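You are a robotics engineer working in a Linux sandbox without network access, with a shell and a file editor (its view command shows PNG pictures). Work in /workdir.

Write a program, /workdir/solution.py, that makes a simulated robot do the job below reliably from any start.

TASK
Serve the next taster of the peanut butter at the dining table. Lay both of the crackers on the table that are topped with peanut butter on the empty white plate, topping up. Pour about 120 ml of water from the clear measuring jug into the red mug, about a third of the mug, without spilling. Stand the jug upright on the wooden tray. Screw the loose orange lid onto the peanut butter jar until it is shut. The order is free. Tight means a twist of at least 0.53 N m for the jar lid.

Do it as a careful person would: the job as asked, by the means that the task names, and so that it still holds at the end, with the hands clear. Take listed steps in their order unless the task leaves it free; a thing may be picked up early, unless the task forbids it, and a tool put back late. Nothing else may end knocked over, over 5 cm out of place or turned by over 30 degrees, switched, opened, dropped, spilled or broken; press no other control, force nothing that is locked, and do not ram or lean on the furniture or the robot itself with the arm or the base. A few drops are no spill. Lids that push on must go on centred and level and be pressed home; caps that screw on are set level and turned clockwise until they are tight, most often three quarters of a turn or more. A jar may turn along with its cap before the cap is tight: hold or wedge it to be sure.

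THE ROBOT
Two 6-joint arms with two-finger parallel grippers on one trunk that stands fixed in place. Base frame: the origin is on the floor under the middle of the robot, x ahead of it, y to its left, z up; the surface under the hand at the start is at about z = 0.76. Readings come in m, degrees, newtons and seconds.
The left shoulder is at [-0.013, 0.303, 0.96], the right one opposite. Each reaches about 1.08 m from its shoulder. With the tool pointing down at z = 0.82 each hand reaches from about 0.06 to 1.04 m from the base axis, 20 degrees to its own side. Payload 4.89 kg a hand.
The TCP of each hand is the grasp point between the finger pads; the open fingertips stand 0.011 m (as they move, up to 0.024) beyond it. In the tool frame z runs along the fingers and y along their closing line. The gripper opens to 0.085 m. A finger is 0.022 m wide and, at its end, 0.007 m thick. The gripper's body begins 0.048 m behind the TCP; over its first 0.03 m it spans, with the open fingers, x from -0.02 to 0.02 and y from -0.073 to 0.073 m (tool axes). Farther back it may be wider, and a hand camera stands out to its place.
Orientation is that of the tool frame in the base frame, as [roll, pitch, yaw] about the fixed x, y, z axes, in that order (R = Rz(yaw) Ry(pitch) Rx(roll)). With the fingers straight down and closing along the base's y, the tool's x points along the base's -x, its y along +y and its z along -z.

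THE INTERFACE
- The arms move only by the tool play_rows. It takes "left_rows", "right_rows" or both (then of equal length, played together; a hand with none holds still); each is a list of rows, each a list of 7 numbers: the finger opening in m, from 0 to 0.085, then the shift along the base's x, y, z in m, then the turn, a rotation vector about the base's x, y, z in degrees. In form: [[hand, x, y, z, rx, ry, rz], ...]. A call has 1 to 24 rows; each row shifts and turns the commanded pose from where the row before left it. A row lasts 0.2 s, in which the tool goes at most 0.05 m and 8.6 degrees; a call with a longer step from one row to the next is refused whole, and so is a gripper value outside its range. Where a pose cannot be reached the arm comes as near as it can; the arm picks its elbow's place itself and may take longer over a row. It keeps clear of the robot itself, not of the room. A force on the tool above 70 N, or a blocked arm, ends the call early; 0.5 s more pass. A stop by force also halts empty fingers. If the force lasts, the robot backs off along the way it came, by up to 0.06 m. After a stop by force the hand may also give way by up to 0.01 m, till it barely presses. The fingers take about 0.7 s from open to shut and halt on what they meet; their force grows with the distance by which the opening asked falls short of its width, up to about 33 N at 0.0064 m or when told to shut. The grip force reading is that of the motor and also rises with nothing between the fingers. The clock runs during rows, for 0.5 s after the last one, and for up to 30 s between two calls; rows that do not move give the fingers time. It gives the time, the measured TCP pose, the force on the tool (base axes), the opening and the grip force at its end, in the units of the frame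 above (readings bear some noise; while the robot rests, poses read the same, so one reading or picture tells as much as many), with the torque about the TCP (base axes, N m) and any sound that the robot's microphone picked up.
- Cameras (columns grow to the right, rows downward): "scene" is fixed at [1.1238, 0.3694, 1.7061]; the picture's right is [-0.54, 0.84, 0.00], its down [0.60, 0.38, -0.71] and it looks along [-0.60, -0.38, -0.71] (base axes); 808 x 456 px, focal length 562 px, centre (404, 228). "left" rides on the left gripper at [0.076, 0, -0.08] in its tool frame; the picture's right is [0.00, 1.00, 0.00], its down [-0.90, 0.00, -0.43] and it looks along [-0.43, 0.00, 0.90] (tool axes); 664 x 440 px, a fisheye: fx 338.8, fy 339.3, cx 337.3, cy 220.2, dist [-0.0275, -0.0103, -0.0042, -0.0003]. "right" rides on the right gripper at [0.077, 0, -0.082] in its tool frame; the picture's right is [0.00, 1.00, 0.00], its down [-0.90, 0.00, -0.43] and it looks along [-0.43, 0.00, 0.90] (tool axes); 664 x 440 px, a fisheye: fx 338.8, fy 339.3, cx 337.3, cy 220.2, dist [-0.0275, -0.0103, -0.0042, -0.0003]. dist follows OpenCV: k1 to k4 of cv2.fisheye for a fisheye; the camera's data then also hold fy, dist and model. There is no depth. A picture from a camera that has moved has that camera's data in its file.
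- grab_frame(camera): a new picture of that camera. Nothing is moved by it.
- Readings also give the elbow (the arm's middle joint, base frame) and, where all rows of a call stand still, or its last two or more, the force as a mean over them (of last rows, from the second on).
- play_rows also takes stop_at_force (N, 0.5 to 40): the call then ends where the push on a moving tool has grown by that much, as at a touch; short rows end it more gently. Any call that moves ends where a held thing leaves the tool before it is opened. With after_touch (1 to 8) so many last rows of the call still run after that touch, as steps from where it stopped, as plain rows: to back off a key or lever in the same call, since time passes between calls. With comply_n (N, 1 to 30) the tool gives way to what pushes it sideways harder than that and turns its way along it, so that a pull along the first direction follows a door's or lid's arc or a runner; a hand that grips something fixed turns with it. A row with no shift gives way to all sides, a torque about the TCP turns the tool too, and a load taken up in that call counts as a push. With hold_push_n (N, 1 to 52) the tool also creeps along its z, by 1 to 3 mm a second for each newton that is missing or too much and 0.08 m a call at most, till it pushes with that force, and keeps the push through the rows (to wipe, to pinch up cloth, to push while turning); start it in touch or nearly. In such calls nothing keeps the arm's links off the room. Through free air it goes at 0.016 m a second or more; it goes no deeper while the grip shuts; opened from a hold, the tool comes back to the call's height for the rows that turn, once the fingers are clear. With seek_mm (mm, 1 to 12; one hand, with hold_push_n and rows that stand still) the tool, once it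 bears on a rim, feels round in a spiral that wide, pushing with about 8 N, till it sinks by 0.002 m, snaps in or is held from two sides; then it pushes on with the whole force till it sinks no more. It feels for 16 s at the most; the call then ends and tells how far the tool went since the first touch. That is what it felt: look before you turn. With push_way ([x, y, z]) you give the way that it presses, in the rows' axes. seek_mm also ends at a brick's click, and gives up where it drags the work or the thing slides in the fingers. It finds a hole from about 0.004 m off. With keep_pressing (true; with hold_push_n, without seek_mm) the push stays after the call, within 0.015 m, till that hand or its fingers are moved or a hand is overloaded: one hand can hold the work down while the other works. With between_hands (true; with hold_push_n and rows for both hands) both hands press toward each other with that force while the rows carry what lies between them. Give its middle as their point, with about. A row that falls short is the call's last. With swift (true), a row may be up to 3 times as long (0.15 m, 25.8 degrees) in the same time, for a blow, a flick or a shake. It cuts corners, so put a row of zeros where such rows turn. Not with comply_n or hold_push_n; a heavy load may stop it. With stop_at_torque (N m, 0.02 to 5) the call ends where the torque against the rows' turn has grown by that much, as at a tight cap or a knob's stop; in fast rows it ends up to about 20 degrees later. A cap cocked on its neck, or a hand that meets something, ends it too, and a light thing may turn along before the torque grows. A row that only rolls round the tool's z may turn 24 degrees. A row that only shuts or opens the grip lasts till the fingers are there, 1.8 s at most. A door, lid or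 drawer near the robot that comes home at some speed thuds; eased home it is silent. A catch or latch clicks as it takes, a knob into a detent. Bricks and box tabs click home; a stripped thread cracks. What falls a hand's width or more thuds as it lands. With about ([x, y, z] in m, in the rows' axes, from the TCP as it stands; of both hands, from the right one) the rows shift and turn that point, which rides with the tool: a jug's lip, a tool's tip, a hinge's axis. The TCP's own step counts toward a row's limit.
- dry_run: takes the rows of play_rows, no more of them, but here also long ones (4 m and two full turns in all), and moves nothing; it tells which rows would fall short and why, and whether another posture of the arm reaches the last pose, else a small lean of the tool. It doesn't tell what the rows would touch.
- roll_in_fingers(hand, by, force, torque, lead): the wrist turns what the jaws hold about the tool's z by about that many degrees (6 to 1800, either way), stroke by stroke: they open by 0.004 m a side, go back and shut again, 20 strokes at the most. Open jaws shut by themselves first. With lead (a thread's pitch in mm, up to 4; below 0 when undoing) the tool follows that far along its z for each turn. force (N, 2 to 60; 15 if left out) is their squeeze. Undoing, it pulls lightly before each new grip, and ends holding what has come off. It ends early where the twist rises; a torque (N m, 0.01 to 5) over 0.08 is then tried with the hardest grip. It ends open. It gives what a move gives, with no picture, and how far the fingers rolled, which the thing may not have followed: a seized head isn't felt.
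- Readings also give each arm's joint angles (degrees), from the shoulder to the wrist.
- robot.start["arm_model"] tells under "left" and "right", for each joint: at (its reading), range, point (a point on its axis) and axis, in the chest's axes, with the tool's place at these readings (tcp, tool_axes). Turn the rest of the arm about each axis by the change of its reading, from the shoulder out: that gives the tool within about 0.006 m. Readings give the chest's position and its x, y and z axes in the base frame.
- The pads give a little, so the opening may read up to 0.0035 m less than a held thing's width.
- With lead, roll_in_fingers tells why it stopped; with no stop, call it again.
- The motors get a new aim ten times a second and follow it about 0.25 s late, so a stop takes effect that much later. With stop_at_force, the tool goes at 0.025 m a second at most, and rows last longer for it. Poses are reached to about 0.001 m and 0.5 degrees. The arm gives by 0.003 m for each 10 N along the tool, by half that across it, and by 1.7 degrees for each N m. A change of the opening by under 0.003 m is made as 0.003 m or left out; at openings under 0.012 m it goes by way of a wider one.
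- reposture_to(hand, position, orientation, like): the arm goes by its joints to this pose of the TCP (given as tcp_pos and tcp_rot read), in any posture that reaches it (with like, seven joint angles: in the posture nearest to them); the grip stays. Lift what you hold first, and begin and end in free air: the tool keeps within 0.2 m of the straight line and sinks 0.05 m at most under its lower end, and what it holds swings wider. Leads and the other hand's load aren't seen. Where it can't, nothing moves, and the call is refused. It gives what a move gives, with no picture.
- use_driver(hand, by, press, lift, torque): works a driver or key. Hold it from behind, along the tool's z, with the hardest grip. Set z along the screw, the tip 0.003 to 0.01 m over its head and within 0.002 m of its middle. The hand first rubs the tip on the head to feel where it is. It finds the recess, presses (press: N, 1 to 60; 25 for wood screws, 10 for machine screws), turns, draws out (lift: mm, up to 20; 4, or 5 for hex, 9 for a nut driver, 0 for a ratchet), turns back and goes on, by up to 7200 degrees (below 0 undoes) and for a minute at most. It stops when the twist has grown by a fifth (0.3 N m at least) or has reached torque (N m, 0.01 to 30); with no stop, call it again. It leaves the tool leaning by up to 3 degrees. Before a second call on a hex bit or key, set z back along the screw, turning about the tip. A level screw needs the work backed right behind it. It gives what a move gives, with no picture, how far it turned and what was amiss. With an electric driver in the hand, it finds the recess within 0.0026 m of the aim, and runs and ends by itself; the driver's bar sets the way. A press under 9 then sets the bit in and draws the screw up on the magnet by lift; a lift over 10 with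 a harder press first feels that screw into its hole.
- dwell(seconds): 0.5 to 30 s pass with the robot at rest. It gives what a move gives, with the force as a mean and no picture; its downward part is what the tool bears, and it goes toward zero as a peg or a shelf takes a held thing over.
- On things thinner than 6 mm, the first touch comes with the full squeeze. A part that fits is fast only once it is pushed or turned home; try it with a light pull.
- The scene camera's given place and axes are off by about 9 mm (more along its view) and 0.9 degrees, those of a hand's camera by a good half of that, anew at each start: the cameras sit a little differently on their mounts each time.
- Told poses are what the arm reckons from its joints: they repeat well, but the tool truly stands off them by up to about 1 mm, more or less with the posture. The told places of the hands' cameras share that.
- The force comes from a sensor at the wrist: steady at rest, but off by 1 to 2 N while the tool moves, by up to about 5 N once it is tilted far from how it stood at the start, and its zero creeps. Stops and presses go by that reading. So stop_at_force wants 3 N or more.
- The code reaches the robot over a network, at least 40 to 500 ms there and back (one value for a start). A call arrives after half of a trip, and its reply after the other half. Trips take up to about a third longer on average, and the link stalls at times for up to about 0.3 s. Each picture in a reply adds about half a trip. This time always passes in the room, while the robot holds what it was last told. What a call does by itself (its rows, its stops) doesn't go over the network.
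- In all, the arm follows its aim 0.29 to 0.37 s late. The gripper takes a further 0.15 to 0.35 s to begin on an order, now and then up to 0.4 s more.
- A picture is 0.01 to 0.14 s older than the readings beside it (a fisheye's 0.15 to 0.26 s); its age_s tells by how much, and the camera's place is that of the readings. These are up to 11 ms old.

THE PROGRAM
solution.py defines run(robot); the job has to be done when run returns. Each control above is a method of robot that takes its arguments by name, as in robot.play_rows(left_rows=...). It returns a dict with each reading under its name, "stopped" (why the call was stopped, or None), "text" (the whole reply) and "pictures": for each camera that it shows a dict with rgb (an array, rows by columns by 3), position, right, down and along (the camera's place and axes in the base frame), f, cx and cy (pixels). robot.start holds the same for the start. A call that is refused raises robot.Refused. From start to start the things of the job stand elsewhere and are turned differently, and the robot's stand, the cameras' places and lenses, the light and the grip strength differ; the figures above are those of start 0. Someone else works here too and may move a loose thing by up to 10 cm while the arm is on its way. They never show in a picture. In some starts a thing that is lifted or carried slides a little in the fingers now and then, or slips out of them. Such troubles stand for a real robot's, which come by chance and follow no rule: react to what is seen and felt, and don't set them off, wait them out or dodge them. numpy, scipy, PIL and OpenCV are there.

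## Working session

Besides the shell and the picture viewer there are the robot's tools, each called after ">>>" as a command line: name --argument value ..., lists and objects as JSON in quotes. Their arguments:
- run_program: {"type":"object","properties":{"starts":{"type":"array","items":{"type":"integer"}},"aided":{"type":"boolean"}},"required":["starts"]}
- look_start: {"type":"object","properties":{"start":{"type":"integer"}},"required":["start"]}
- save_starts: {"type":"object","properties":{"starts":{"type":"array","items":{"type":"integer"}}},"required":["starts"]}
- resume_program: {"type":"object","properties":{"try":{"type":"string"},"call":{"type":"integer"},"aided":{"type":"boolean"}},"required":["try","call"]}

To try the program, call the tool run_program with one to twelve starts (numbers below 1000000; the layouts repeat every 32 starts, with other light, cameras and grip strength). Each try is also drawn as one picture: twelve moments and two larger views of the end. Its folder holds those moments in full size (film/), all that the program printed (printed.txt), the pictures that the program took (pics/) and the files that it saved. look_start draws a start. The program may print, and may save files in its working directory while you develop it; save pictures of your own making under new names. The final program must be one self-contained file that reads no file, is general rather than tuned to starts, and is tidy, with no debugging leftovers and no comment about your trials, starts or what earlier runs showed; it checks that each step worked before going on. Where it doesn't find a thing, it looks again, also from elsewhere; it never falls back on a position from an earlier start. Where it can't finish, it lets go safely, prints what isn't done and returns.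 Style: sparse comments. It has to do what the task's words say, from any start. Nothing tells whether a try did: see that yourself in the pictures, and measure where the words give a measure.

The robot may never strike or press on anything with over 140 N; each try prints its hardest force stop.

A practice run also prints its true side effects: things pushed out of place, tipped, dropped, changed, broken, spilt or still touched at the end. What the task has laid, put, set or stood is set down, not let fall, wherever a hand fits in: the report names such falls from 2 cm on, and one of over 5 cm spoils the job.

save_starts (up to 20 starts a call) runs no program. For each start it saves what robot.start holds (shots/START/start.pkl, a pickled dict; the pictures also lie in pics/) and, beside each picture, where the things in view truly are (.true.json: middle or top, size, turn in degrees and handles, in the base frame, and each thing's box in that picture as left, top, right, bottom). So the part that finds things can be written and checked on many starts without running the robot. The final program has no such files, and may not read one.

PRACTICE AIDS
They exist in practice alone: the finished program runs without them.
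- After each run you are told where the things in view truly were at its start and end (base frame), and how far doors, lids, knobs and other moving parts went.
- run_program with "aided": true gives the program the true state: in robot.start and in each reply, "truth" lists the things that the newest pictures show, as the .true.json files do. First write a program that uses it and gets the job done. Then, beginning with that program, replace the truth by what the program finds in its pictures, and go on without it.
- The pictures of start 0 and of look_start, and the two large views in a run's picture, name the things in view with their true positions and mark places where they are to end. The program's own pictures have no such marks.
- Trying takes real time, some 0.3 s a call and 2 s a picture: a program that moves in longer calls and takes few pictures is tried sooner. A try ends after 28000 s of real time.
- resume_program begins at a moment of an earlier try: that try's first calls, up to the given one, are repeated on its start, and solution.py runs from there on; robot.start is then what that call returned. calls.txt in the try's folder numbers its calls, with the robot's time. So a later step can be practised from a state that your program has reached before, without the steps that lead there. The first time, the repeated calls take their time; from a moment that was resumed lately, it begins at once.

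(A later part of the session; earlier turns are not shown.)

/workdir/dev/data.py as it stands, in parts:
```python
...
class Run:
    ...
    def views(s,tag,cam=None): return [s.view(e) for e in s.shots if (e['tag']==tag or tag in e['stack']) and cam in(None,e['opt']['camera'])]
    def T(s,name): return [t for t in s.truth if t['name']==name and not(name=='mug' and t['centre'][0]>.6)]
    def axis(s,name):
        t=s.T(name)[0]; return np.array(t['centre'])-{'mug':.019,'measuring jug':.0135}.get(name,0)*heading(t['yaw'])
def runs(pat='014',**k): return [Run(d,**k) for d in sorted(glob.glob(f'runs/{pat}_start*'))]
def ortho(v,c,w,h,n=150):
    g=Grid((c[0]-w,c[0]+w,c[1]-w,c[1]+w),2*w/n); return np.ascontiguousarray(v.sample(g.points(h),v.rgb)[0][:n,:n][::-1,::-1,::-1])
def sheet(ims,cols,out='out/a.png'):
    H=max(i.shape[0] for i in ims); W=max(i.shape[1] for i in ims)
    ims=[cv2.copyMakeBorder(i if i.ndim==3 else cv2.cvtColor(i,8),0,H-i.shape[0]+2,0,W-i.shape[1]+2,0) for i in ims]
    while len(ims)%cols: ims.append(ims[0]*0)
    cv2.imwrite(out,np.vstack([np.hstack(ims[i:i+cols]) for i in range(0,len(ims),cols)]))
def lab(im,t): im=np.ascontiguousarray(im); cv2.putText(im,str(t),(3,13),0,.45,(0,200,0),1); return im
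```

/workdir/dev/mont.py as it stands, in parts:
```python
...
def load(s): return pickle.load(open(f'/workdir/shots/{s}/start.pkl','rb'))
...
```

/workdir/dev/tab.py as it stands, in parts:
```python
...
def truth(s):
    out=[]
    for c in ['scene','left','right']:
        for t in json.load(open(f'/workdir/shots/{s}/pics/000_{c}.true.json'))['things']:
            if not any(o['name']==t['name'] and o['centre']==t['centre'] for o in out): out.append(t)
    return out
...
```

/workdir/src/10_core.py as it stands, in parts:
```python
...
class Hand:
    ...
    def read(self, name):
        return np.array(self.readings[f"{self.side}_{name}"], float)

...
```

```bash
cd /workdir; cat dev/rec.py dev/collect.py dev/data.py dev/fake2.py dev/tab.py dev/ms.py
```

```text
# ---- dev recorder
import pickle as _pk, sys as _sys, traceback as _tb
_LOG=[]; TRUTH=[]
class _Rec:
    def __init__(s,robot): s._r=robot; s.start=robot.start; s.Refused=robot.Refused; s.last=robot.start; s.n=0; s._t(robot.start)
    def _t(s,r):
        for t in r.get('truth') or []:
            if 'centre' not in t: continue
            same=[o for o in TRUTH if o['name']==t['name']]
            if t['name'] in('mug','topped cracker','peanut butter dollop','teaspoon'): same=[o for o in same if apart(o['centre'],t['centre'])<.03]
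            for o in same: TRUTH.remove(o)
            TRUTH.append(t)
    def __getattr__(s,name):
        f=getattr(s._r,name)
        def call(**k):
            r=f(**k); s._t(r); s.n+=1
            fr=_sys._getframe(1); st=[]
            while fr and fr.f_code.co_name!='run': st.append(fr.f_code.co_name); fr=fr.f_back
            e=dict(call=name,n=s.n,stack=st[::-1],truth=r.get('truth'),opt={a:b for a,b in k.items() if 'rows' not in a},tag=getattr(s,'_tag',''))
            if name=='grab_frame':
                p=dict(r['pictures'][k['camera']]); p['png']=cv2.imencode('.png',p.pop('rgb'))[1]; e['pic']=p
            else: s.last=r
            e['state']={a:b for a,b in s.last.items() if a not in('pictures','arm_model','truth','text')}
            _LOG.append(e); return r
        return call
    _tag=''
_run=run
def run(robot):
    np.set_printoptions(precision=4,suppress=True,linewidth=170)
    try: _run(_Rec(robot))
    except Exception: _tb.print_exc(file=_sys.stdout)
    finally: _pk.dump(dict(log=_LOG,model=robot.start.get('arm_model')),open('log.pkl','wb'))

def run(robot):
    rd=dict(robot.start); L=Hand(robot,'left',rd); R=Hand(robot,'right',rd); rng=np.random.default_rng(int(L.position[0]*1e4))
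    def shot(h,tag,p,yaw,low=False):
        if h.plan((at_height(p,max(p[2]-TABLE,.2)),downward(yaw)),(p,downward(yaw))) is None: print('skip',tag); return
        if p[2]<TABLE+.2 or h.position[2]<TABLE+.2:
            h.rise(.2); h.move(at_height(p,max(p[2]-TABLE,.2)),downward(yaw),still=0)
        h.move(p,downward(yaw)); robot._tag=tag; h.look()
    def T(name): return [t for t in TRUTH if t['name']==name]
    jit=lambda:np.r_[rng.uniform(-.008,.008,2),0]
    L.move([.38,.4,1.12])
    for yaw,h in((180,.34),(270,.27),(90,.34),(30,.27)): shot(R,'survey',at_height([.6,-.25],h)+.1*heading(yaw),yaw)
    for t in T('topped cracker'): shot(R,'cracker',at_height(t['centre'],.12)+jit(),rng.uniform(70,190))
    for t in T('jar lid'): shot(R,'lid',at_height(t['centre'],.12)+jit(),rng.uniform(70,260))
    for t in T('peanut butter jar'):
        for yaw in(170,80): shot(R,'jar',at_height(t['centre'],.17)+jit(),yaw)
    for t in T('snack plate'): shot(R,'plate',at_height(t['centre'],.065)+jit()+[.03,0,0],rng.uniform(120,240))
    R.rise(.25); R.move([.62,-.45,1.2],downward(180))
    for yaw,h in((270,.34),(180,.27),(90,.34),(10,.27)): shot(L,'survey',at_height([.44,.1],h)+.1*heading(yaw),yaw)
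    for t in T('measuring jug'):
        c=at_height(t['centre'],.225)-.0135*heading(t['yaw'])+jit()
        for yaw in(20,110,200,290): shot(L,'jug',c,yaw)
    for t in T('mug'):
        if t['centre'][0]<.6:
            for yaw in(90,210): shot(L,'mug',at_height(t['centre'],.225)+jit(),yaw)
import pickle,glob,os,sys,time
os.chdir('/workdir')
for f in sorted(glob.glob('src/[123]*.py')): exec(compile(open(f).read(),f,'exec'))
np.set_printoptions(precision=4,suppress=True,linewidth=170)
class Run:
    def __init__(s,d,recal=False):
        s.dir=d; s.name=d.split('_start')[-1]; D=pickle.load(open(d+'/log.pkl','rb')); s.log=D['log']; s.shots=[e for e in s.log if 'pic' in e]
        s.truth=[]
        for e in s.log:
            for t in e['truth'] or []:
                if 'centre' in t and not any(o['name']==t['name'] and apart(o['centre'],t['centre'])<.03 for o in s.truth): s.truth.append(t)
        f=d+'/mount.pkl'
        if recal or not os.path.exists(f):
            s.mount={h:np.zeros(6) for h in('left','right')}
            s.mount={h:calibrate([s.view(e) for e in s.shots if e['opt']['camera']==h and(e['tag']=='survey' or 'survey' in e['stack'])][:4],b) for h,b in(('right',(.3,.9,-.58,.1)),('left',(.2,.8,-.35,.35)))}
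            pickle.dump(s.mount,open(f,'wb'))
        s.mount=pickle.load(open(f,'rb'))
    def view(s,e):
        p=dict(e['pic']); p['rgb']=cv2.imdecode(p['png'],1); v=View(p,s.mount[e['opt']['camera']]); v.e=e; return v
    def views(s,tag,cam=None): return [s.view(e) for e in s.shots if (e['tag']==tag or tag in e['stack']) and cam in(None,e['opt']['camera'])]
    def T(s,name): return [t for t in s.truth if t['name']==name and not(name=='mug' and t['centre'][0]>.6)]
    def axis(s,name):
        t=s.T(name)[0]; return np.array(t['centre'])-{'mug':.019,'measuring jug':.0135}.get(name,0)*heading(t['yaw'])
def runs(pat='014',**k): return [Run(d,**k) for d in sorted(glob.glob(f'runs/{pat}_start*'))]
def ortho(v,c,w,h,n=150):
    g=Grid((c[0]-w,c[0]+w,c[1]-w,c[1]+w),2*w/n); return np.ascontiguousarray(v.sample(g.points(h),v.rgb)[0][:n,:n][::-1,::-1,::-1])
def sheet(ims,cols,out='out/a.png'):
    H=max(i.shape[0] for i in ims); W=max(i.shape[1] for i in ims)
    ims=[cv2.copyMakeBorder(i if i.ndim==3 else cv2.cvtColor(i,8),0,H-i.shape[0]+2,0,W-i.shape[1]+2,0) for i in ims]
    while len(ims)%cols: ims.append(ims[0]*0)
    cv2.imwrite(out,np.vstack([np.hstack(ims[i:i+cols]) for i in range(0,len(ims),cols)]))
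def lab(im,t): im=np.ascontiguousarray(im); cv2.putText(im,str(t),(3,13),0,.45,(0,200,0),1); return im
# kinematics-only stand-in
import sys,os,pickle; os.chdir('/workdir'); sys.path.insert(0,'dev')
from tab import truth
exec(open('solution.py').read())
class Fake:
    class Refused(Exception): pass
    def __init__(s,n=0):
        s.start=pickle.load(open(f'shots/{n}/start.pkl','rb')); s.st=dict(s.start); s.start['truth']=truth(n); s.t=0
        s.arm={h:Chain(s.start['arm_model'][h],np.array([0,0,.96])) for h in('left','right')}; s.qq={h:s.arm[h].rest.copy() for h in s.arm}
    def play_rows(s,**k):
        for h in s.arm:
            if h+'_rows' not in k: continue
            p,R=s.arm[h].forward(s.qq[h])[:2]; assert len(k[h+'_rows'])<=24
            for r in k[h+'_rows']:
                assert np.linalg.norm(r[1:4])<=.05 and np.linalg.norm(r[4:])<=8.6,r
                p=p+r[1:4]; R=turn(r[4:])@R; q=s.arm[h].inverse((p,R),s.qq[h]); s.t+=.2
                assert q is not None and s.arm[h].margin(q)>0,(h,p,q,s.qq[h]); s.qq[h]=q
            s.st[h+'_tcp_pos']=list(p.round(4)); s.st[h+'_tcp_rot']=list(Rotation.from_matrix(R).as_euler('xyz',degrees=True)); s.st[h+'_joint angles']=list(np.insert(q,2,0)); s.t+=.7
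            if '-v' in sys.argv: print(h,p.round(3),q.round(0))
        return dict(s.st)
    def dwell(s,seconds): s.t+=seconds; return {**s.st,'left_mean force':[0,0,0],'right_mean force':[0,0,0]}
    def grab_frame(s,camera): return {'pictures':{camera:dict(s.start['pictures'][camera])}}
if __name__=='__main__':
    os.chdir('/tmp')
    for n in [int(a) for a in sys.argv[1:] if a!='-v']:
        os.chdir('/workdir'); f=Fake(n); os.chdir('/tmp'); TRUTH.clear(); run(f); print(n,'time',round(f.t))
import json, pickle, numpy as np
from collections import defaultdict
def truth(s):
    out=[]
    for c in ['scene','left','right']:
        for t in json.load(open(f'/workdir/shots/{s}/pics/000_{c}.true.json'))['things']:
            if not any(o['name']==t['name'] and o['centre']==t['centre'] for o in out): out.append(t)
    return out
if __name__=='__main__':
    by=defaultdict(list)
    for s in range(32):
        for t in truth(s): by[t['name']].append((s,t))
    print({k:len(v) for k,v in by.items()})
    for n in ['measuring jug','mug','peanut butter jar','snack plate','wooden tray','topped cracker']:
        print(n)
        for s,t in by[n]: print(' ',s,*t['centre'],'|',*t['size'],'|',t['yaw'],t['foot_top_z'][0],t.get('handles','') if n!='wooden tray' else '')
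import sys, pickle, glob, numpy as np, cv2
# ms.py out cols scale files...
out=sys.argv[1]; cols=int(sys.argv[2]); sc=float(sys.argv[3]); ims=[]
for f in sys.argv[4:]:
    im=pickle.load(open(f,'rb'))['rgb'][:,:,::-1].copy() if f.endswith('pkl') else cv2.imread(f)
    im=cv2.resize(im,None,fx=sc,fy=sc,interpolation=cv2.INTER_CUBIC if sc>1 else cv2.INTER_AREA)
    cv2.putText(im,f.split('/')[-1][:-4],(5,18),0,.55,(0,255,0),1); ims.append(im)
H=max(i.shape[0] for i in ims); W=max(i.shape[1] for i in ims)
ims=[cv2.copyMakeBorder(i,0,H-i.shape[0],0,W-i.shape[1],0) for i in ims]
while len(ims)%cols: ims.append(ims[0]*0)
cv2.imwrite(out,np.vstack([np.hstack(ims[i:i+cols]) for i in range(0,len(ims),cols)]))
```

```bash
cd /workdir; cat dev/c6.py; echo ------; cat dev/e7.py; echo -----; cat dev/e9.py; echo ----; cat dev/e6.py | head -80
```

```text
exec(open('dev/lib0.py').read()); exec(open('dev/kin.py').read()); exec(open('dev/vis0.py').read()); exec(open('dev/lib1.py').read())
import glob
from scipy.optimize import minimize
S=[pickle.load(open(f,'rb')) for f in sorted(glob.glob('runs/010_start0/snap*'))]
fl=calibrate([View(s) for s in S[:8]],(.2,.7,-.35,.3),True)
a=np.arange(0,360,3.); D=np.stack([np.cos(np.radians(a)),np.sin(np.radians(a)),0*a],-1)
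def fit(V,c,z0s,r0,tag,chan,rim=None,sign=0):
    for v in V:
        l=np.log(cv2.GaussianBlur(v.rgb.astype(np.float32),(0,0),.7)+5); v.f32=chan(l)
    def score(x):
        tot=0
        for v in V:
            P=np.array([x[0],x[1],x[3]])/1e3+x[2]/1e3*D
            f=lambda d:cv2.remap(v.f32,v.project(P+d*D)[None].astype(np.float32),None,cv2.INTER_LINEAR)[0]
            g=f(.001)-f(-.001); g=np.abs(g) if sign==0 else g*sign
            if rim is not None:
                k=(.855-P[0,2])/(v.p[2]-P[0,2]); g=g[np.linalg.norm((P+(v.p-P)*k)[:,:2]-rim[:2],axis=1)<.033]
            tot+=np.clip(g,-.3,.3).sum()
        return -tot
    best=None
    for z0 in z0s:
        x=np.r_[c[:2],r0,z0]*1e3
        r=minimize(score,x,method='Nelder-Mead',options=dict(initial_simplex=x+np.vstack([np.zeros(4),np.eye(4)])))
        print(tag,r.x,r.fun)
        if best is None or r.fun<best.fun: best=r
    x=best.x/1e3; ims=[]
    for v in V:
        w=x[2]*1.6
        im=v.ortho(x[0]-w,x[0]+w,x[1]-w,x[1]+w,x[3],w/150)[0][:,:,::-1].copy()
        if rim is not None: im=np.clip(im*2.,0,255).astype(np.uint8)
        for d in D[::3]: cv2.circle(im,(int(round(150+d[1]*x[2]/w*150)),int(round(150+d[0]*x[2]/w*150))),1,(0,255,0),-1)
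        ims.append(im[:300,:300])
    return np.hstack(ims)
jug=np.array([.404,-.119,0])-.0135*hv(58); mug=np.array([.263,.11,.76])-.019*hv(-115)
V=[View(s,fl) for s in S]
o=[fit(V[0:4],jug,(.812,.816,.82),.05,'jug before',lambda l:l[...,0]),fit(V[8:12],jug,(.8,.804,.808),.05,'jug after',lambda l:l[...,0]),
 fit(V[4:8],mug,(.765,.77,.775),.031,'floor',lambda l:l.mean(2),mug,1),fit(V[12:16],mug,(.792,.797,.802),.0335,'water',lambda l:l[...,2]-l[...,0],mug,-1)]
cv2.imwrite('out/a.png',np.vstack(o))
------
def aim(az,el): return hv(az)*np.cos(np.radians(el))+Z*np.sin(np.radians(el))
def run(robot):
    b=Bot2(robot); L,Rt='left','right'
    W=np.array([.42,-.17,.76]); jar=np.array([.778,-.453,.76]); lid=np.array([.599,-.256,.761])
    b.move(L,[*b.pose(L)[0][:2],1.1],g=.085); b.move(L,[.4,.25,1.1],frame(-Z,hv(180)))
    Rd=frame(-Z,hv(150))
    b.move(Rt,jar+.2*Z,Rd,g=.085); b.snap(Rt,'jar'); b.move(Rt,jar+.066*Z,step=.02); b.setgrip(Rt,0,4); b.show(Rt,'jar')
    b.move(Rt,jar+.13*Z,step=.02); b.move(Rt,W+.13*Z); b.snap(Rt,'jarheld'); b.show(Rt,'jar up'); b.move(Rt,W+.075*Z,step=.02); b.move(Rt,W+.06*Z,step=.004,stop_at_force=5); b.show(Rt,'down')
    b.setgrip(Rt,.085,4); b.move(Rt,W+.2*Z)
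    b.move(Rt,lid+.2*Z); b.move(Rt,lid+.12*Z); b.snap(Rt,'lid'); b.move(Rt,lid+.0185*Z,step=.02,hold=1); b.setgrip(Rt,0,4); b.show(Rt,'lid')
    b.move(Rt,lid+.2*Z,step=.02); b.snap(Rt,'lidheld')
    H=np.array([.45,-.15,1.0]); z=aim(115,20); Rr=frame(z,Z)
    b.move(Rt,H,frame(aim(135,-30),Z)); b.move(Rt,H,Rr); b.snap(Rt,'offer'); print(b.tr('jar lid'))
    Rl=frame(-z,-Rr[:,1]*np.sign(Rr[0,1]))
    b.move(L,H+z*.12+.1*Z,frame(-Z,Rl[:,0])); b.move(L,H+z*.12,Rl); b.snap(L,'meet')
    b.move(L,H+z*.019,step=.01,hold=2); b.show(L,'at lid'); b.snap(L,'atlid'); b.setgrip(L,0,4); b.show(L,'shut'); b.show(Rt,'shut')
    b.setgrip(Rt,.085,4); b.move(Rt,H-z*.08,step=.02); b.snap(L,'got'); b.snap(Rt,'gave'); print(b.tr('jar lid'),b.pose(L))
    b.move(L,W+.3*Z+[0,.15,0],frame(-Z,hv(160)))
    zh=aim(110,-18); Rh=frame(zh,Z); P=W+.036*Z-.005*hv(110)
    b.move(Rt,P-zh*.09+.08*Z,Rh); b.move(Rt,P-zh*.09); b.snap(Rt,'side'); b.move(Rt,P,step=.015,hold=1); b.setgrip(Rt,0,4); b.show(Rt,'hold'); print(b.tr('peanut butter jar'))
    b.move(L,W+.2*Z,frame(-Z,hv(155))); b.snap(L,'above'); b.move(L,W+.125*Z,step=.015); b.snap(Rt,'near'); b.show(L,'near')
    b.move(L,W+.09*Z,step=.003,stop_at_force=4); b.show(L,'touch'); b.snap(Rt,'on'); b.snap('scene','on'); print(b.tr('jar lid','peanut butter jar'))
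-----
def aim(az,el): return hv(az)*np.cos(np.radians(el))+Z*np.sin(np.radians(el))
def run(robot):
    b=Bot2(robot); L,Rt='left','right'
    W=np.array([.42,-.17,.76]); jar=np.array([.778,-.453,.76]); lid=np.array([.599,-.256,.761])
    b.move(L,[*b.pose(L)[0][:2],1.1],g=.085); b.move(L,[.4,.25,1.1],frame(-Z,hv(180)))
    Rd=frame(-Z,hv(150))
    b.move(Rt,jar+.2*Z,Rd,g=.085); b.move(Rt,jar+.066*Z,step=.02); b.setgrip(Rt,0,4); b.show(Rt,'jar')
    b.move(Rt,jar+.13*Z,step=.02); b.show(Rt,'lifted'); b.move(Rt,W+.13*Z); b.show(Rt,'carried'); assert b.st['right_grip_width']>.06; b.show(Rt,'jar up'); b.move(Rt,W+.075*Z,step=.02); b.move(Rt,W+.06*Z,step=.004,stop_at_force=5); b.show(Rt,'down')
    b.setgrip(Rt,.085,4); b.move(Rt,W+.2*Z)
    b.move(Rt,lid+.2*Z); b.move(Rt,lid+.12*Z); b.move(Rt,lid+.0185*Z,step=.02,hold=1); b.setgrip(Rt,0,4); b.show(Rt,'lid')
    b.move(Rt,lid+.2*Z,step=.02); 
    H=np.array([.45,-.15,1.0]); z=aim(115,20); Rr=frame(z,Z)
    b.move(Rt,H,frame(aim(135,-30),Z)); b.move(Rt,H,Rr); print(b.tr('jar lid'))
    Rl=frame(-z,-Rr[:,1]*np.sign(Rr[0,1]))
    b.move(L,H+z*.12+.1*Z,frame(-Z,Rl[:,0])); b.move(L,H+z*.12,Rl); 
    b.move(L,H+z*.019,step=.01,hold=2); b.show(L,'at lid'); b.setgrip(L,0,4); b.show(L,'shut'); b.show(Rt,'shut')
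    b.setgrip(Rt,.085,4); b.move(Rt,H-z*.08,step=.02); print(b.tr('jar lid'),b.pose(L))
    b.move(L,W+.3*Z+[0,.15,0],frame(-Z,hv(160)))
    zh=aim(110,-18); Rh=frame(zh,Z); P=W+.036*Z-.005*hv(110)
    b.move(Rt,P-zh*.09+.08*Z,Rh); b.move(Rt,P-zh*.09); b.move(Rt,P,step=.015,hold=1); b.setgrip(Rt,0,4); b.show(Rt,'hold'); print(b.tr('peanut butter jar'))
    b.move(L,W+.2*Z,frame(-Z,hv(155))); b.move(L,W+.125*Z,step=.015); b.show(L,'near')
    b.move(L,W+.09*Z,step=.003,stop_at_force=4); b.show(L,'touch'); b.snap(Rt,'on'); b.snap('scene','on'); print(b.tr('jar lid','peanut butter jar'))
    for k in range(8):
        for j in range(3):
            r=b.rows(L,[[0,0,0,0,0,0,-5]]*6,hold_push_n=6,stop_at_torque=.7); b.show(L,f'turn{k}.{j}'); print('      R',r['right_force'],r['right_moment'],r['left_tcp_rot'],b.tr('jar lid','peanut butter jar'))
            if r['stopped']: break
        if r['stopped']: print(r['text']); break
        b.setgrip(L,.085,3); b.move(L,[.42,-.17,b.pose(L)[0][2]],frame(-Z,hv(155))); b.setgrip(L,0,4); b.show(L,'regrip')
    b.st=robot.dwell(seconds=.5); b.show(L,'end'); b.show(Rt,'end'); b.snap(Rt,'tight')
----
def run(robot):
    b=Bot2(robot); L='left'
    def F(sec=1):
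        b.st=robot.dwell(seconds=sec); return b.st['left_mean force'][2]
    hd=58; ax=np.array([.404,-.119,.76])-.0135*hv(hd); mug=np.array([.263,.11,.76])-.019*hv(-115)
    b.move('right',[.6,-.45,1.1])
    def views(tag):
        for nm,c,z,d,lst in(('jug',ax,.145,.22,((0,0),(0,30),(70,25),(-90,30))),('mug',mug,.095,.17,((0,0),(0,20),(90,20),(-90,20)))):
            for a,pitch in lst:
                al=hv(a)*np.sin(np.radians(pitch))-Z*np.cos(np.radians(pitch))
                pc,Rc=b.campose(c+z*Z,d,al,-hv(a))
                b.move(L,[*pc[:2],1.03],Rc,g=.085); b.move(L,pc,Rc); b.snap(L,f'{tag}_{nm}{a}_{pitch}'); b.move(L,[*pc[:2],1.03])
    views('dry')
    G=ax+.0775*hv(hd)+.118*Z
    R=frame(-Z-np.tan(np.radians(3.5))*hv(hd),hv(hd+90))
    b.move(L,G+.1*Z,R,g=.07)
    b.move(L,G,step=.02,hold=2)
    def cycles(n):
        out=[]
        for i in range(n):
            e=F(); b.setgrip(L,0,5); p,_=b.pose(L); b.move(L,p+.02*Z,step=.005); w=F()
            b.move(L,p-.003*Z,step=.004,stop_at_force=6); b.setgrip(L,.07,4); b.move(L,G); out.append(round((e+F())/2-w,2))
        print('weights',out,np.mean(out),b.tr('measuring jug'))
    cycles(4)
    b.setgrip(L,0,5); b.move(L,G+.04*Z,step=.006)
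    Rj=rz(hd+180); lip=ax+Rj@[.073,0,.145]
    Rtj=Rj.T@R; off=Rj.T@(G-lip)
    def tool(lipw,az,th):
        J=rz(az)@rv([0,th,0]); return lipw+J@off,J@Rtj
    az=82
    def at(th):
        k=np.clip(th/48,0,1)
        return tool(mug-hv(az)*(.0+.08*(1-k))+Z*(.185-.06*k),az,th)
    p,Rr=at(0)
    via=[*((G[:2]+p[:2])/2+[.03,-.05]),p[2]]
    b.move(L,via,step=.015); b.move(L,p,Rr,step=.015,turn=5)
    def tilt(a,c,rate):
        n=int(np.ceil(abs(c-a)/rate)); b.follow(L,[at(a+(c-a)*i/n) for i in range(1,n+1)])
    tilt(0,48,3); print('48',F(),F())
    tilt(48,59,3); t0=b.st['clock']
    for i in range(14):
        f=F(.5); print(round(b.st['clock']-t0,1),f,end=' | ')
    print(b.tr('measuring jug'))
    tilt(59,48,4); print('48',F(),F()); tilt(48,0,3)
    b.move(L,via,R,step=.015,turn=5); b.move(L,G+.04*Z,step=.015); b.move(L,G-.003*Z,step=.004,stop_at_force=6); b.setgrip(L,.07,4); b.move(L,G)
    cycles(4)
    b.move(L,G+.15*Z)
    views('wet')
```

View /workdir/start0/pics/000_scene.png

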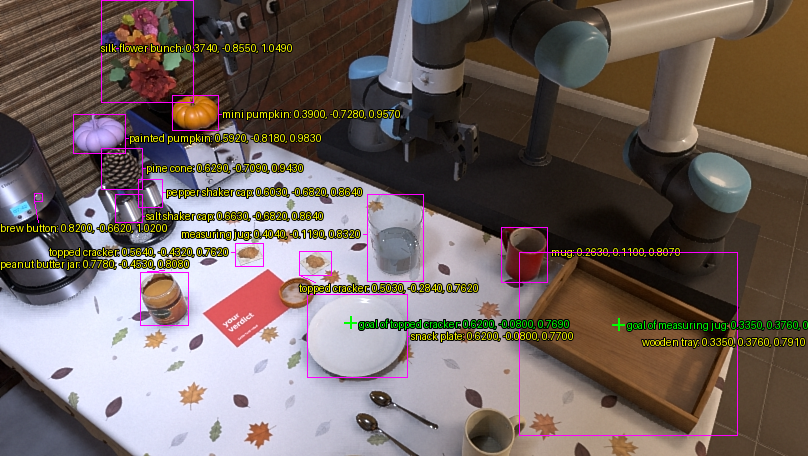

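```bash
cd /workdir; python3 -c "
import sys; sys.path.insert(0,'dev')
from tab import truth
for t in truth(0): print(t['name'],t['centre'],t['size'],t['yaw'])
print()
for t in truth(14): print(t['name'],t['centre'],t['size'],t['yaw'])
import pickle
s=pickle.load(open('shots/0/start.pkl','rb')); print(s.keys()); print({k:v for k,v in s['pictures']['scene'].items() if k!='rgb'})
"; cat dev/map.py
```

```text
topped cracker [0.564, -0.432, 0.762] [0.053, 0.053, 0.004] -31.0
snack plate [0.62, -0.08, 0.77] [0.2, 0.197, 0.02] -180.0
topped cracker [0.503, -0.284, 0.762] [0.053, 0.053, 0.004] 75.0
measuring jug [0.404, -0.119, 0.832] [0.173, 0.12, 0.145] 58.0
mug [0.263, 0.11, 0.807] [0.116, 0.078, 0.095] -115.0
wooden tray [0.335, 0.376, 0.791] [0.34, 0.25, 0.062] -95.0
peanut butter jar [0.778, -0.453, 0.808] [0.072, 0.071, 0.096] 126.0
mini pumpkin [0.39, -0.728, 0.957] [0.109, 0.109, 0.07] -160.0
pine cone [0.629, -0.709, 0.943] [0.08, 0.08, 0.093] -160.0
silk flower bunch [0.374, -0.855, 1.049] [0.288, 0.231, 0.242] 180.0
pepper shaker cap [0.603, -0.682, 0.864] [0.041, 0.041, 0.054] -180.0
import sys; sys.path.insert(0,'dev')
from tab import *
import cv2
ims=[]
for s in range(32):
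    im=np.full((330,430,3),255,np.uint8); k=260
    f=lambda x,y:(int(190-y*k),int(310-x*k))
    for x in(.2,.4,.6,.8,1.): cv2.line(im,f(x,-1),f(x,1),(230,230,230))
    for y in np.arange(-.8,.7,.2): cv2.line(im,f(0,y),f(1.2,y),(230,230,230) if abs(y)>.01 else (180,180,180))
    for t in truth(s):
        if 'size' not in t: continue
        c=t['centre']; z=t['size']
        if max(z[:2])>.6 or c[2]<.74: continue
        a=np.radians(t.get('yaw') or 0); R=np.array([[np.cos(a),-np.sin(a)],[np.sin(a),np.cos(a)]])
        P=np.array([f(*(c[:2]+R@[u*z[0]/2,v*z[1]/2])) for u,v in((1,1),(1,-1),(-1,-1),(-1,1))])
        n=t['name']; col=(0,140,255) if 'jar' in n or 'lid' in n else (255,0,0) if 'jug' in n else (0,160,0) if 'topped' in n else (0,0,255) if n=='mug' else (0,0,0) if t['foot_top_z'][1]>.83 else (150,150,150)
        cv2.polylines(im,[P],True,col,1); cv2.putText(im,n[:7],f(c[0],c[1]+.05),0,.28,col)
    cv2.putText(im,str(s),(5,20),0,.6,(0,0,0)); cv2.rectangle(im,(0,0),(429,329),(0,0,0)); ims.append(im)
for j in(0,1): cv2.imwrite(f'out/map{j}.png',np.vstack([np.hstack(ims[j*16+i*4:j*16+i*4+4]) for i in range(4)]))Traceback (most recent call last):
  File "<string>", line 4, in <module>
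    for t in truth(0): print(t['name'],t['centre'],t['size'],t['yaw'])
                                                   ~^^^^^^^^
KeyError: 'size'
```

```bash
cd /workdir; python3 dev/map.py; ls out | head -30
```

```text
a.png
b.png
m0.png
m1.png
map0.png
map1.png
z.png
```

View /workdir/out/map0.png

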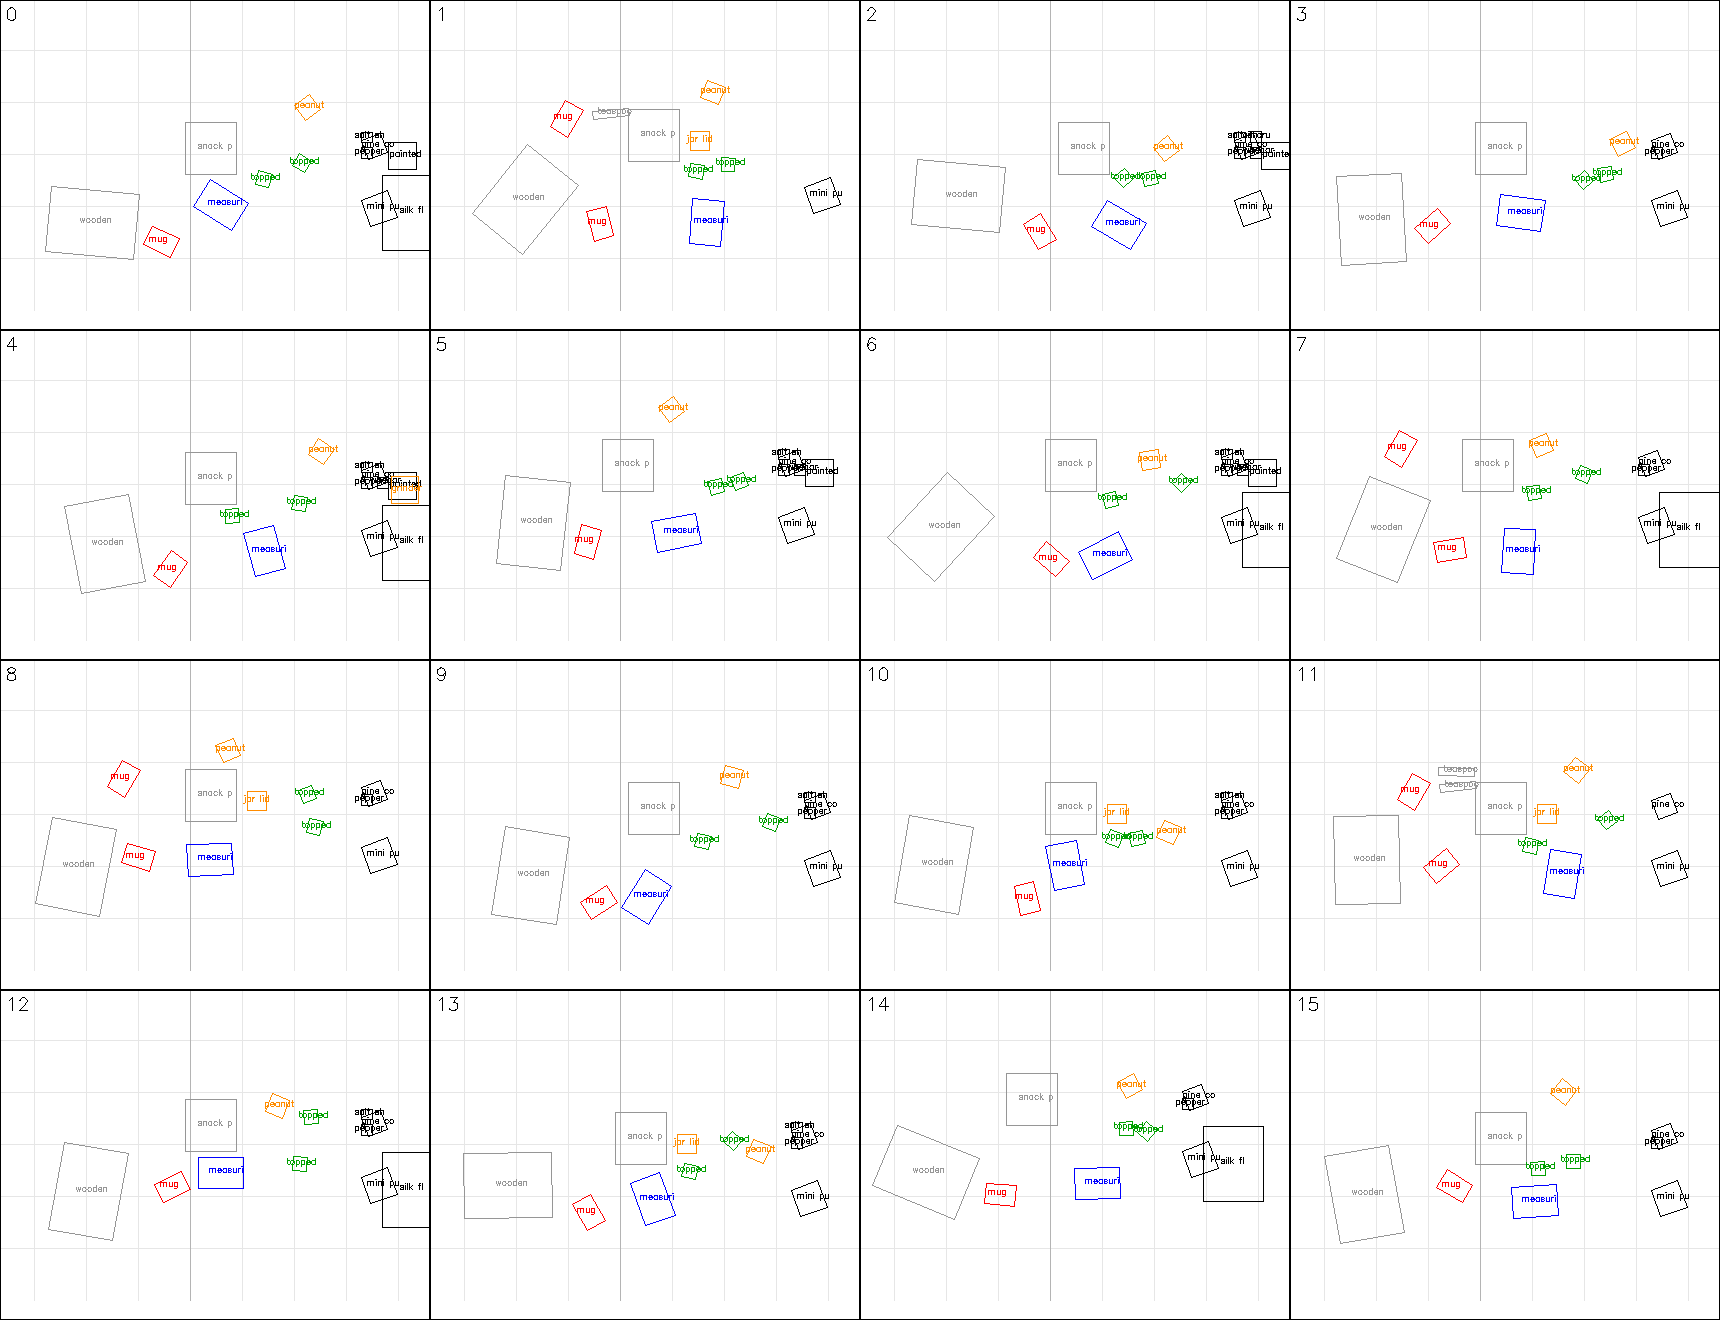

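View /workdir/out/map1.png

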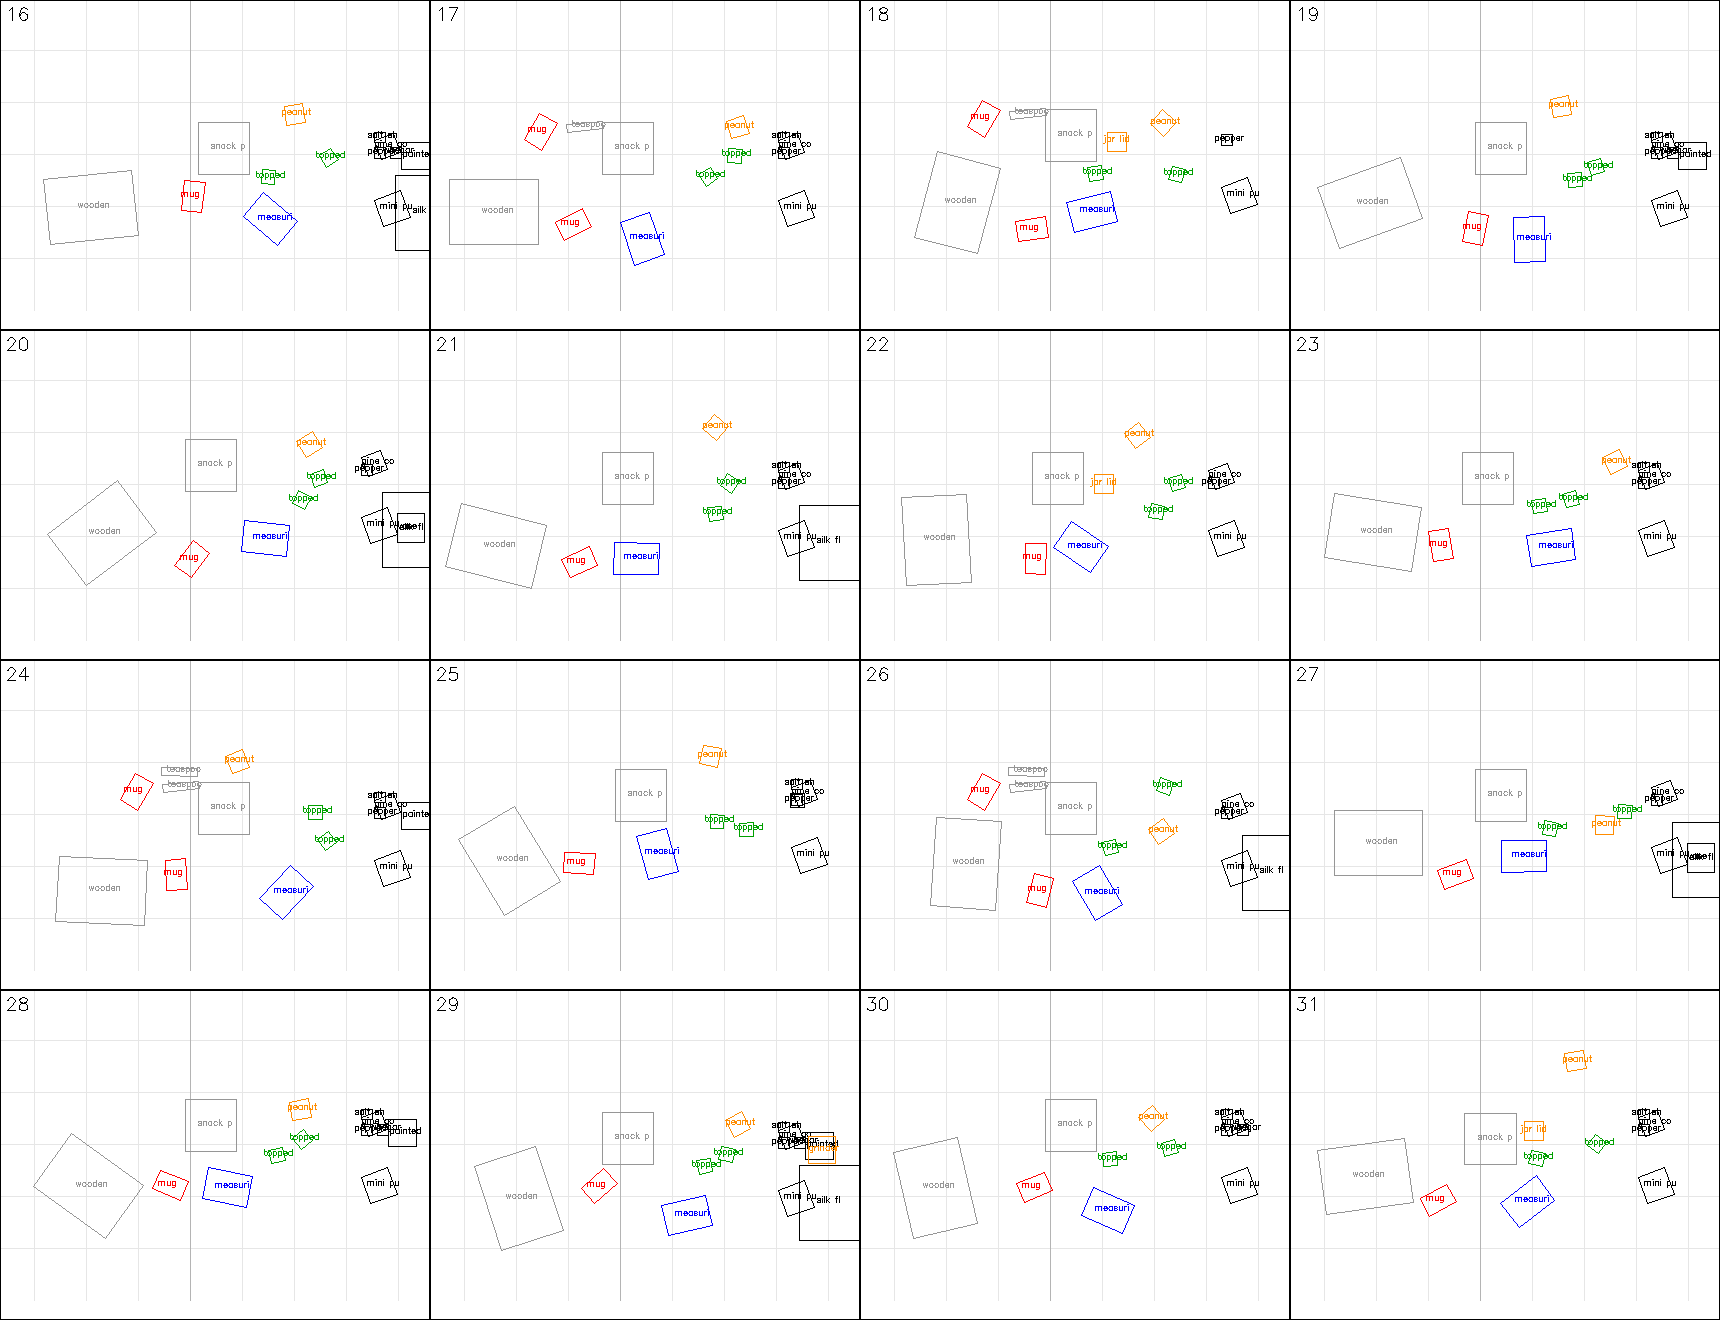

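```bash
cd /workdir; cat > /tmp/a.py <<'E'
exec(open('dev/data.py').read())
RS=runs()
ims=[]
for r in RS:
    for nm,tag,h,w in(('topped cracker','cracker',.004,.06),('jar lid','lid',.018,.06),('peanut butter jar','jar',.096,.06),('snack plate','plate',.02,.13),('mug','mug',.095,.085),('measuring jug','jug',.145,.12)):
        V=r.views(tag); 
        for k in range(2 if tag in('cracker','jar','jug') else 1):
            if k>=len(V): ims.append(np.zeros((140,140,3),np.uint8)); continue
            c=r.T(nm)[k]['centre'] if tag=='cracker' else r.axis(nm)
            ims.append(lab(ortho(V[k],c,w,h,140),r.name if tag=='lid' else ''))
sheet(ims,9)
E
python3 /tmp/a.py
```

```text
(no output)
```

View /workdir/out/a.png

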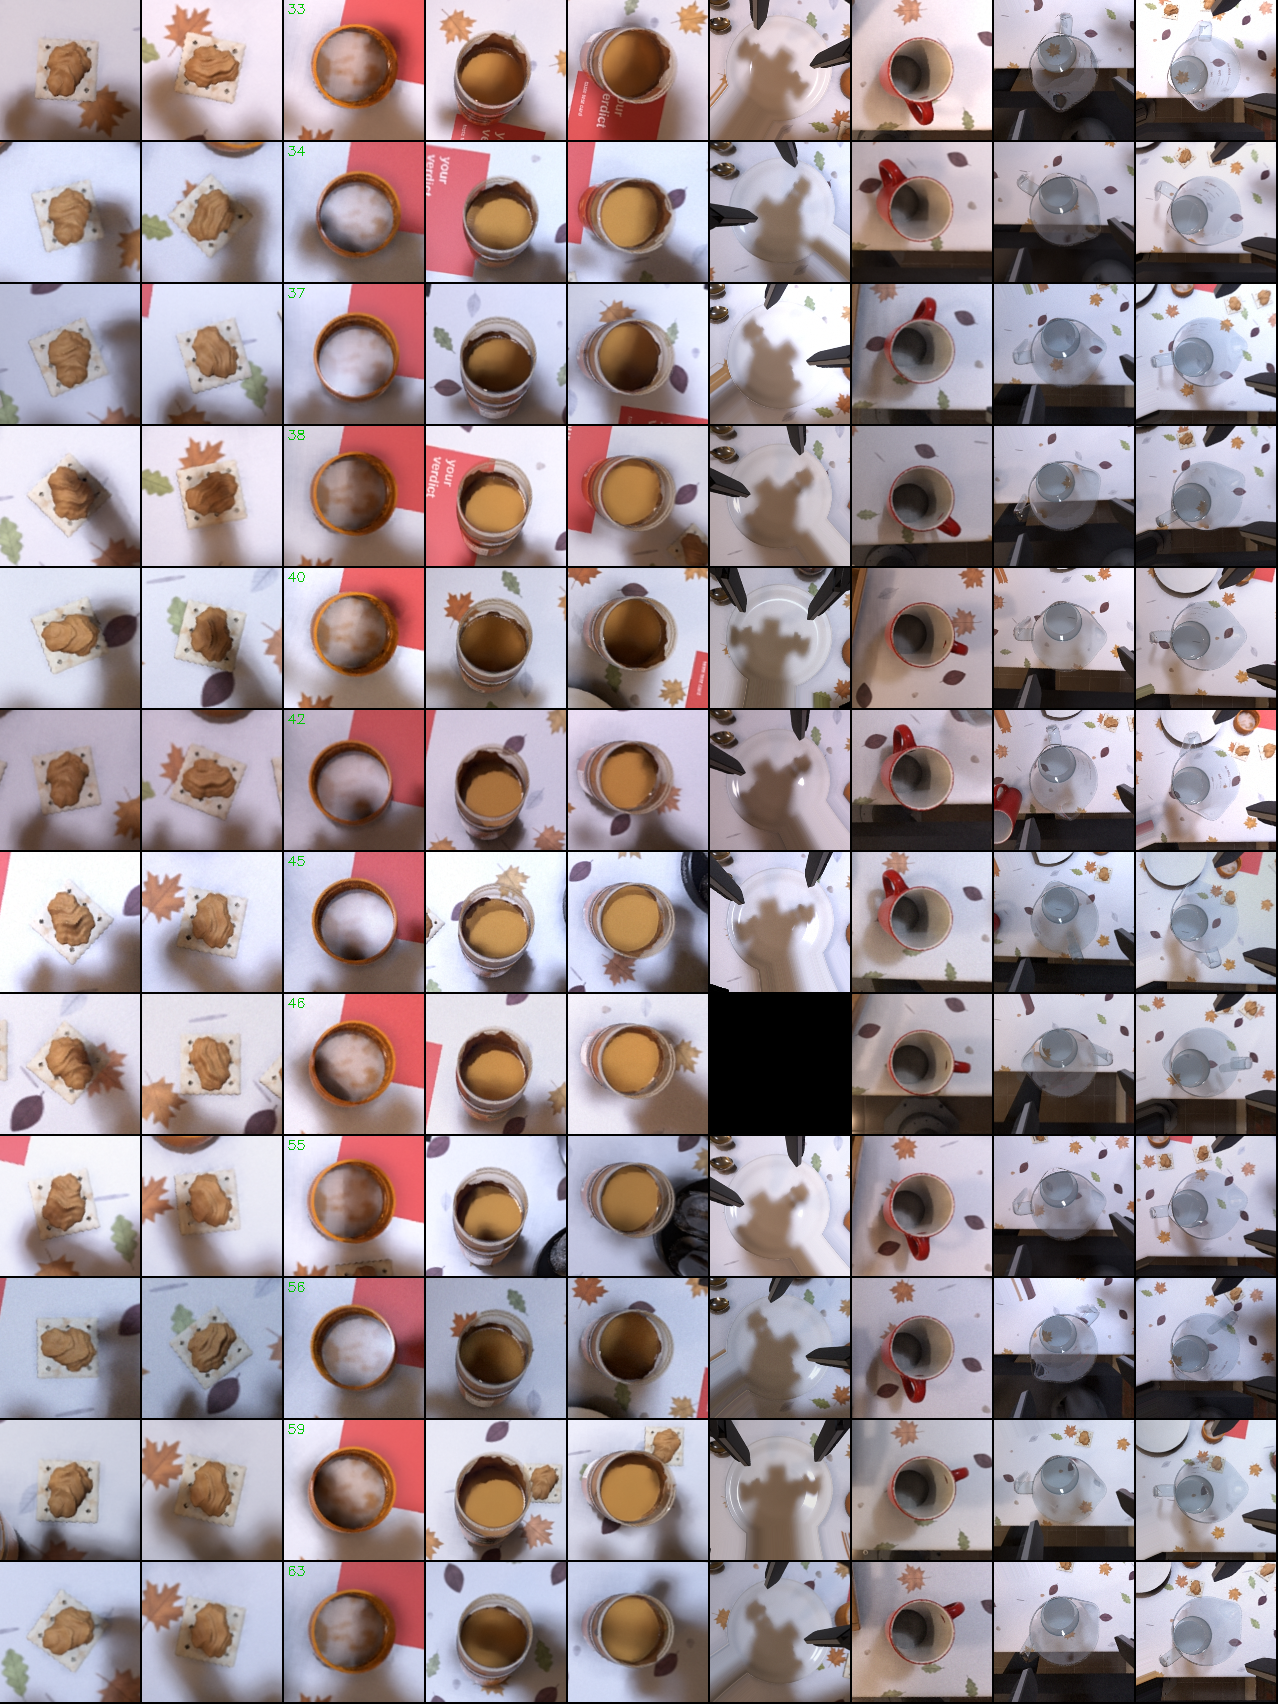

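```bash
cd /workdir; cat > /tmp/a.py <<'E'
exec(open('dev/data.py').read())
RS=runs()
for r in RS:
    names={}
    for t in r.truth: names.setdefault(t['name'],[]).append(t['centre'])
    print(r.name,{k:v for k,v in names.items() if (len(v)>1 and k not in('topped cracker','mug','peanut butter dollop','teaspoon')) or len(v)>2})
print(sorted({t['name'] for r in RS for t in r.truth}))
for t in RS[0].truth: print(t['name'],t['centre'],t.get('size'),t.get('yaw'),t.get('foot_top_z'))
E
python3 /tmp/a.py
```

```text
33 {}
34 {}
37 {}
38 {}
40 {}
42 {}
45 {}
46 {}
55 {}
56 {}
59 {}
63 {}
['bread plate', 'brew button', 'browning dial', 'cancel button', 'carafe lid', 'coffee carafe', 'coffee maker lid', 'dip dish', 'frozen button', 'grinder lid', 'jar lid', 'measuring jug', 'mini pumpkin', 'mug', 'oil cruet', 'oil cruet cap', 'painted pumpkin', 'peanut butter dollop', 'peanut butter jar', 'pepper shaker', 'pepper shaker cap', 'pine cone', 'reheat button', 'salt shaker', 'salt shaker cap', 'silk flower bunch', 'slice of bread', 'snack plate', 'stop button', 'strong button', 'tasting card', 'teaspoon', 'toaster', 'toaster lever', 'topped cracker', 'vinegar cruet', 'vinegar cruet cap', 'wooden tray']
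topped cracker [0.559, -0.416, 0.762] [0.053, 0.053, 0.004] 178.0 [0.76, 0.764]
snack plate [0.67, -0.13, 0.77] [0.2, 0.197, 0.02] -180.0 [0.76, 0.78]
topped cracker [0.534, -0.294, 0.762] [0.053, 0.053, 0.004] 80.0 [0.76, 0.764]
measuring jug [0.337, -0.333, 0.832] [0.173, 0.12, 0.145] -5.0 [0.76, 0.905]
mug [0.331, 0.076, 0.807] [0.116, 0.078, 0.095] -165.0 [0.76, 0.855]
wooden tray [0.424, 0.364, 0.791] [0.34, 0.25, 0.062] -39.0 [0.76, 0.822]
peanut butter jar [0.835, -0.358, 0.808] [0.072, 0.071, 0.096] -112.0 [0.76, 0.857]
peanut butter dollop [0.558, -0.416, 0.769] None None None
pine cone [0.679, -0.759, 0.943] [0.08, 0.08, 0.093] -160.0 [0.897, 0.99]
mini pumpkin [0.44, -0.778, 0.957] [0.109, 0.109, 0.07] -160.0 [0.922, 0.992]
pepper shaker cap [0.653, -0.732, 0.864] [0.041, 0.041, 0.054] -180.0 [0.837, 0.891]
brew button [0.87, -0.712, 1.02] None None None
peanut butter dollop [0.533, -0.295, 0.768] None None None
jar lid [0.649, -0.306, 0.77] [0.073, 0.073, 0.018] -180.0 [0.76, 0.779]
salt shaker cap [0.713, -0.732, 0.864] [0.041, 0.041, 0.054] -180.0 [0.837, 0.891]
tasting card [0.72, -0.368, 0.76] None None None
frozen button [0.493, -0.724, 0.837] None None None
pepper shaker [0.653, -0.732, 0.826] [0.054, 0.054, 0.118] 180.0 [0.767, 0.885]
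teaspoon [0.755, 0.035, 0.767] [0.14, 0.029, 0.014] -85.0 [0.76, 0.774]
teaspoon [0.812, 0.04, 0.767] [0.14, 0.029, 0.014] -92.0 [0.76, 0.774]
reheat button [0.493, -0.724, 0.813] None None None
browning dial [0.421, -0.706, 0.809] None None None
cancel button [0.493, -0.724, 0.789] None None None
salt shaker [0.713, -0.732, 0.826] [0.054, 0.054, 0.118] 180.0 [0.767, 0.885]
mug [0.735, 0.205, 0.807] [0.116, 0.078, 0.095] 150.0 [0.76, 0.855]
slice of bread [0.958, 0.066, 0.773] None None None
bread plate [0.958, 0.065, 0.77] [0.2, 0.197, 0.02] 180.0 [0.76, 0.78]
dip dish [0.79, 0.34, 0.775] [0.085, 0.083, 0.03] -180.0 [0.76, 0.79]
stop button [0.897, -0.71, 1.002] None None None
strong button [0.914, -0.713, 1.002] None None None
```

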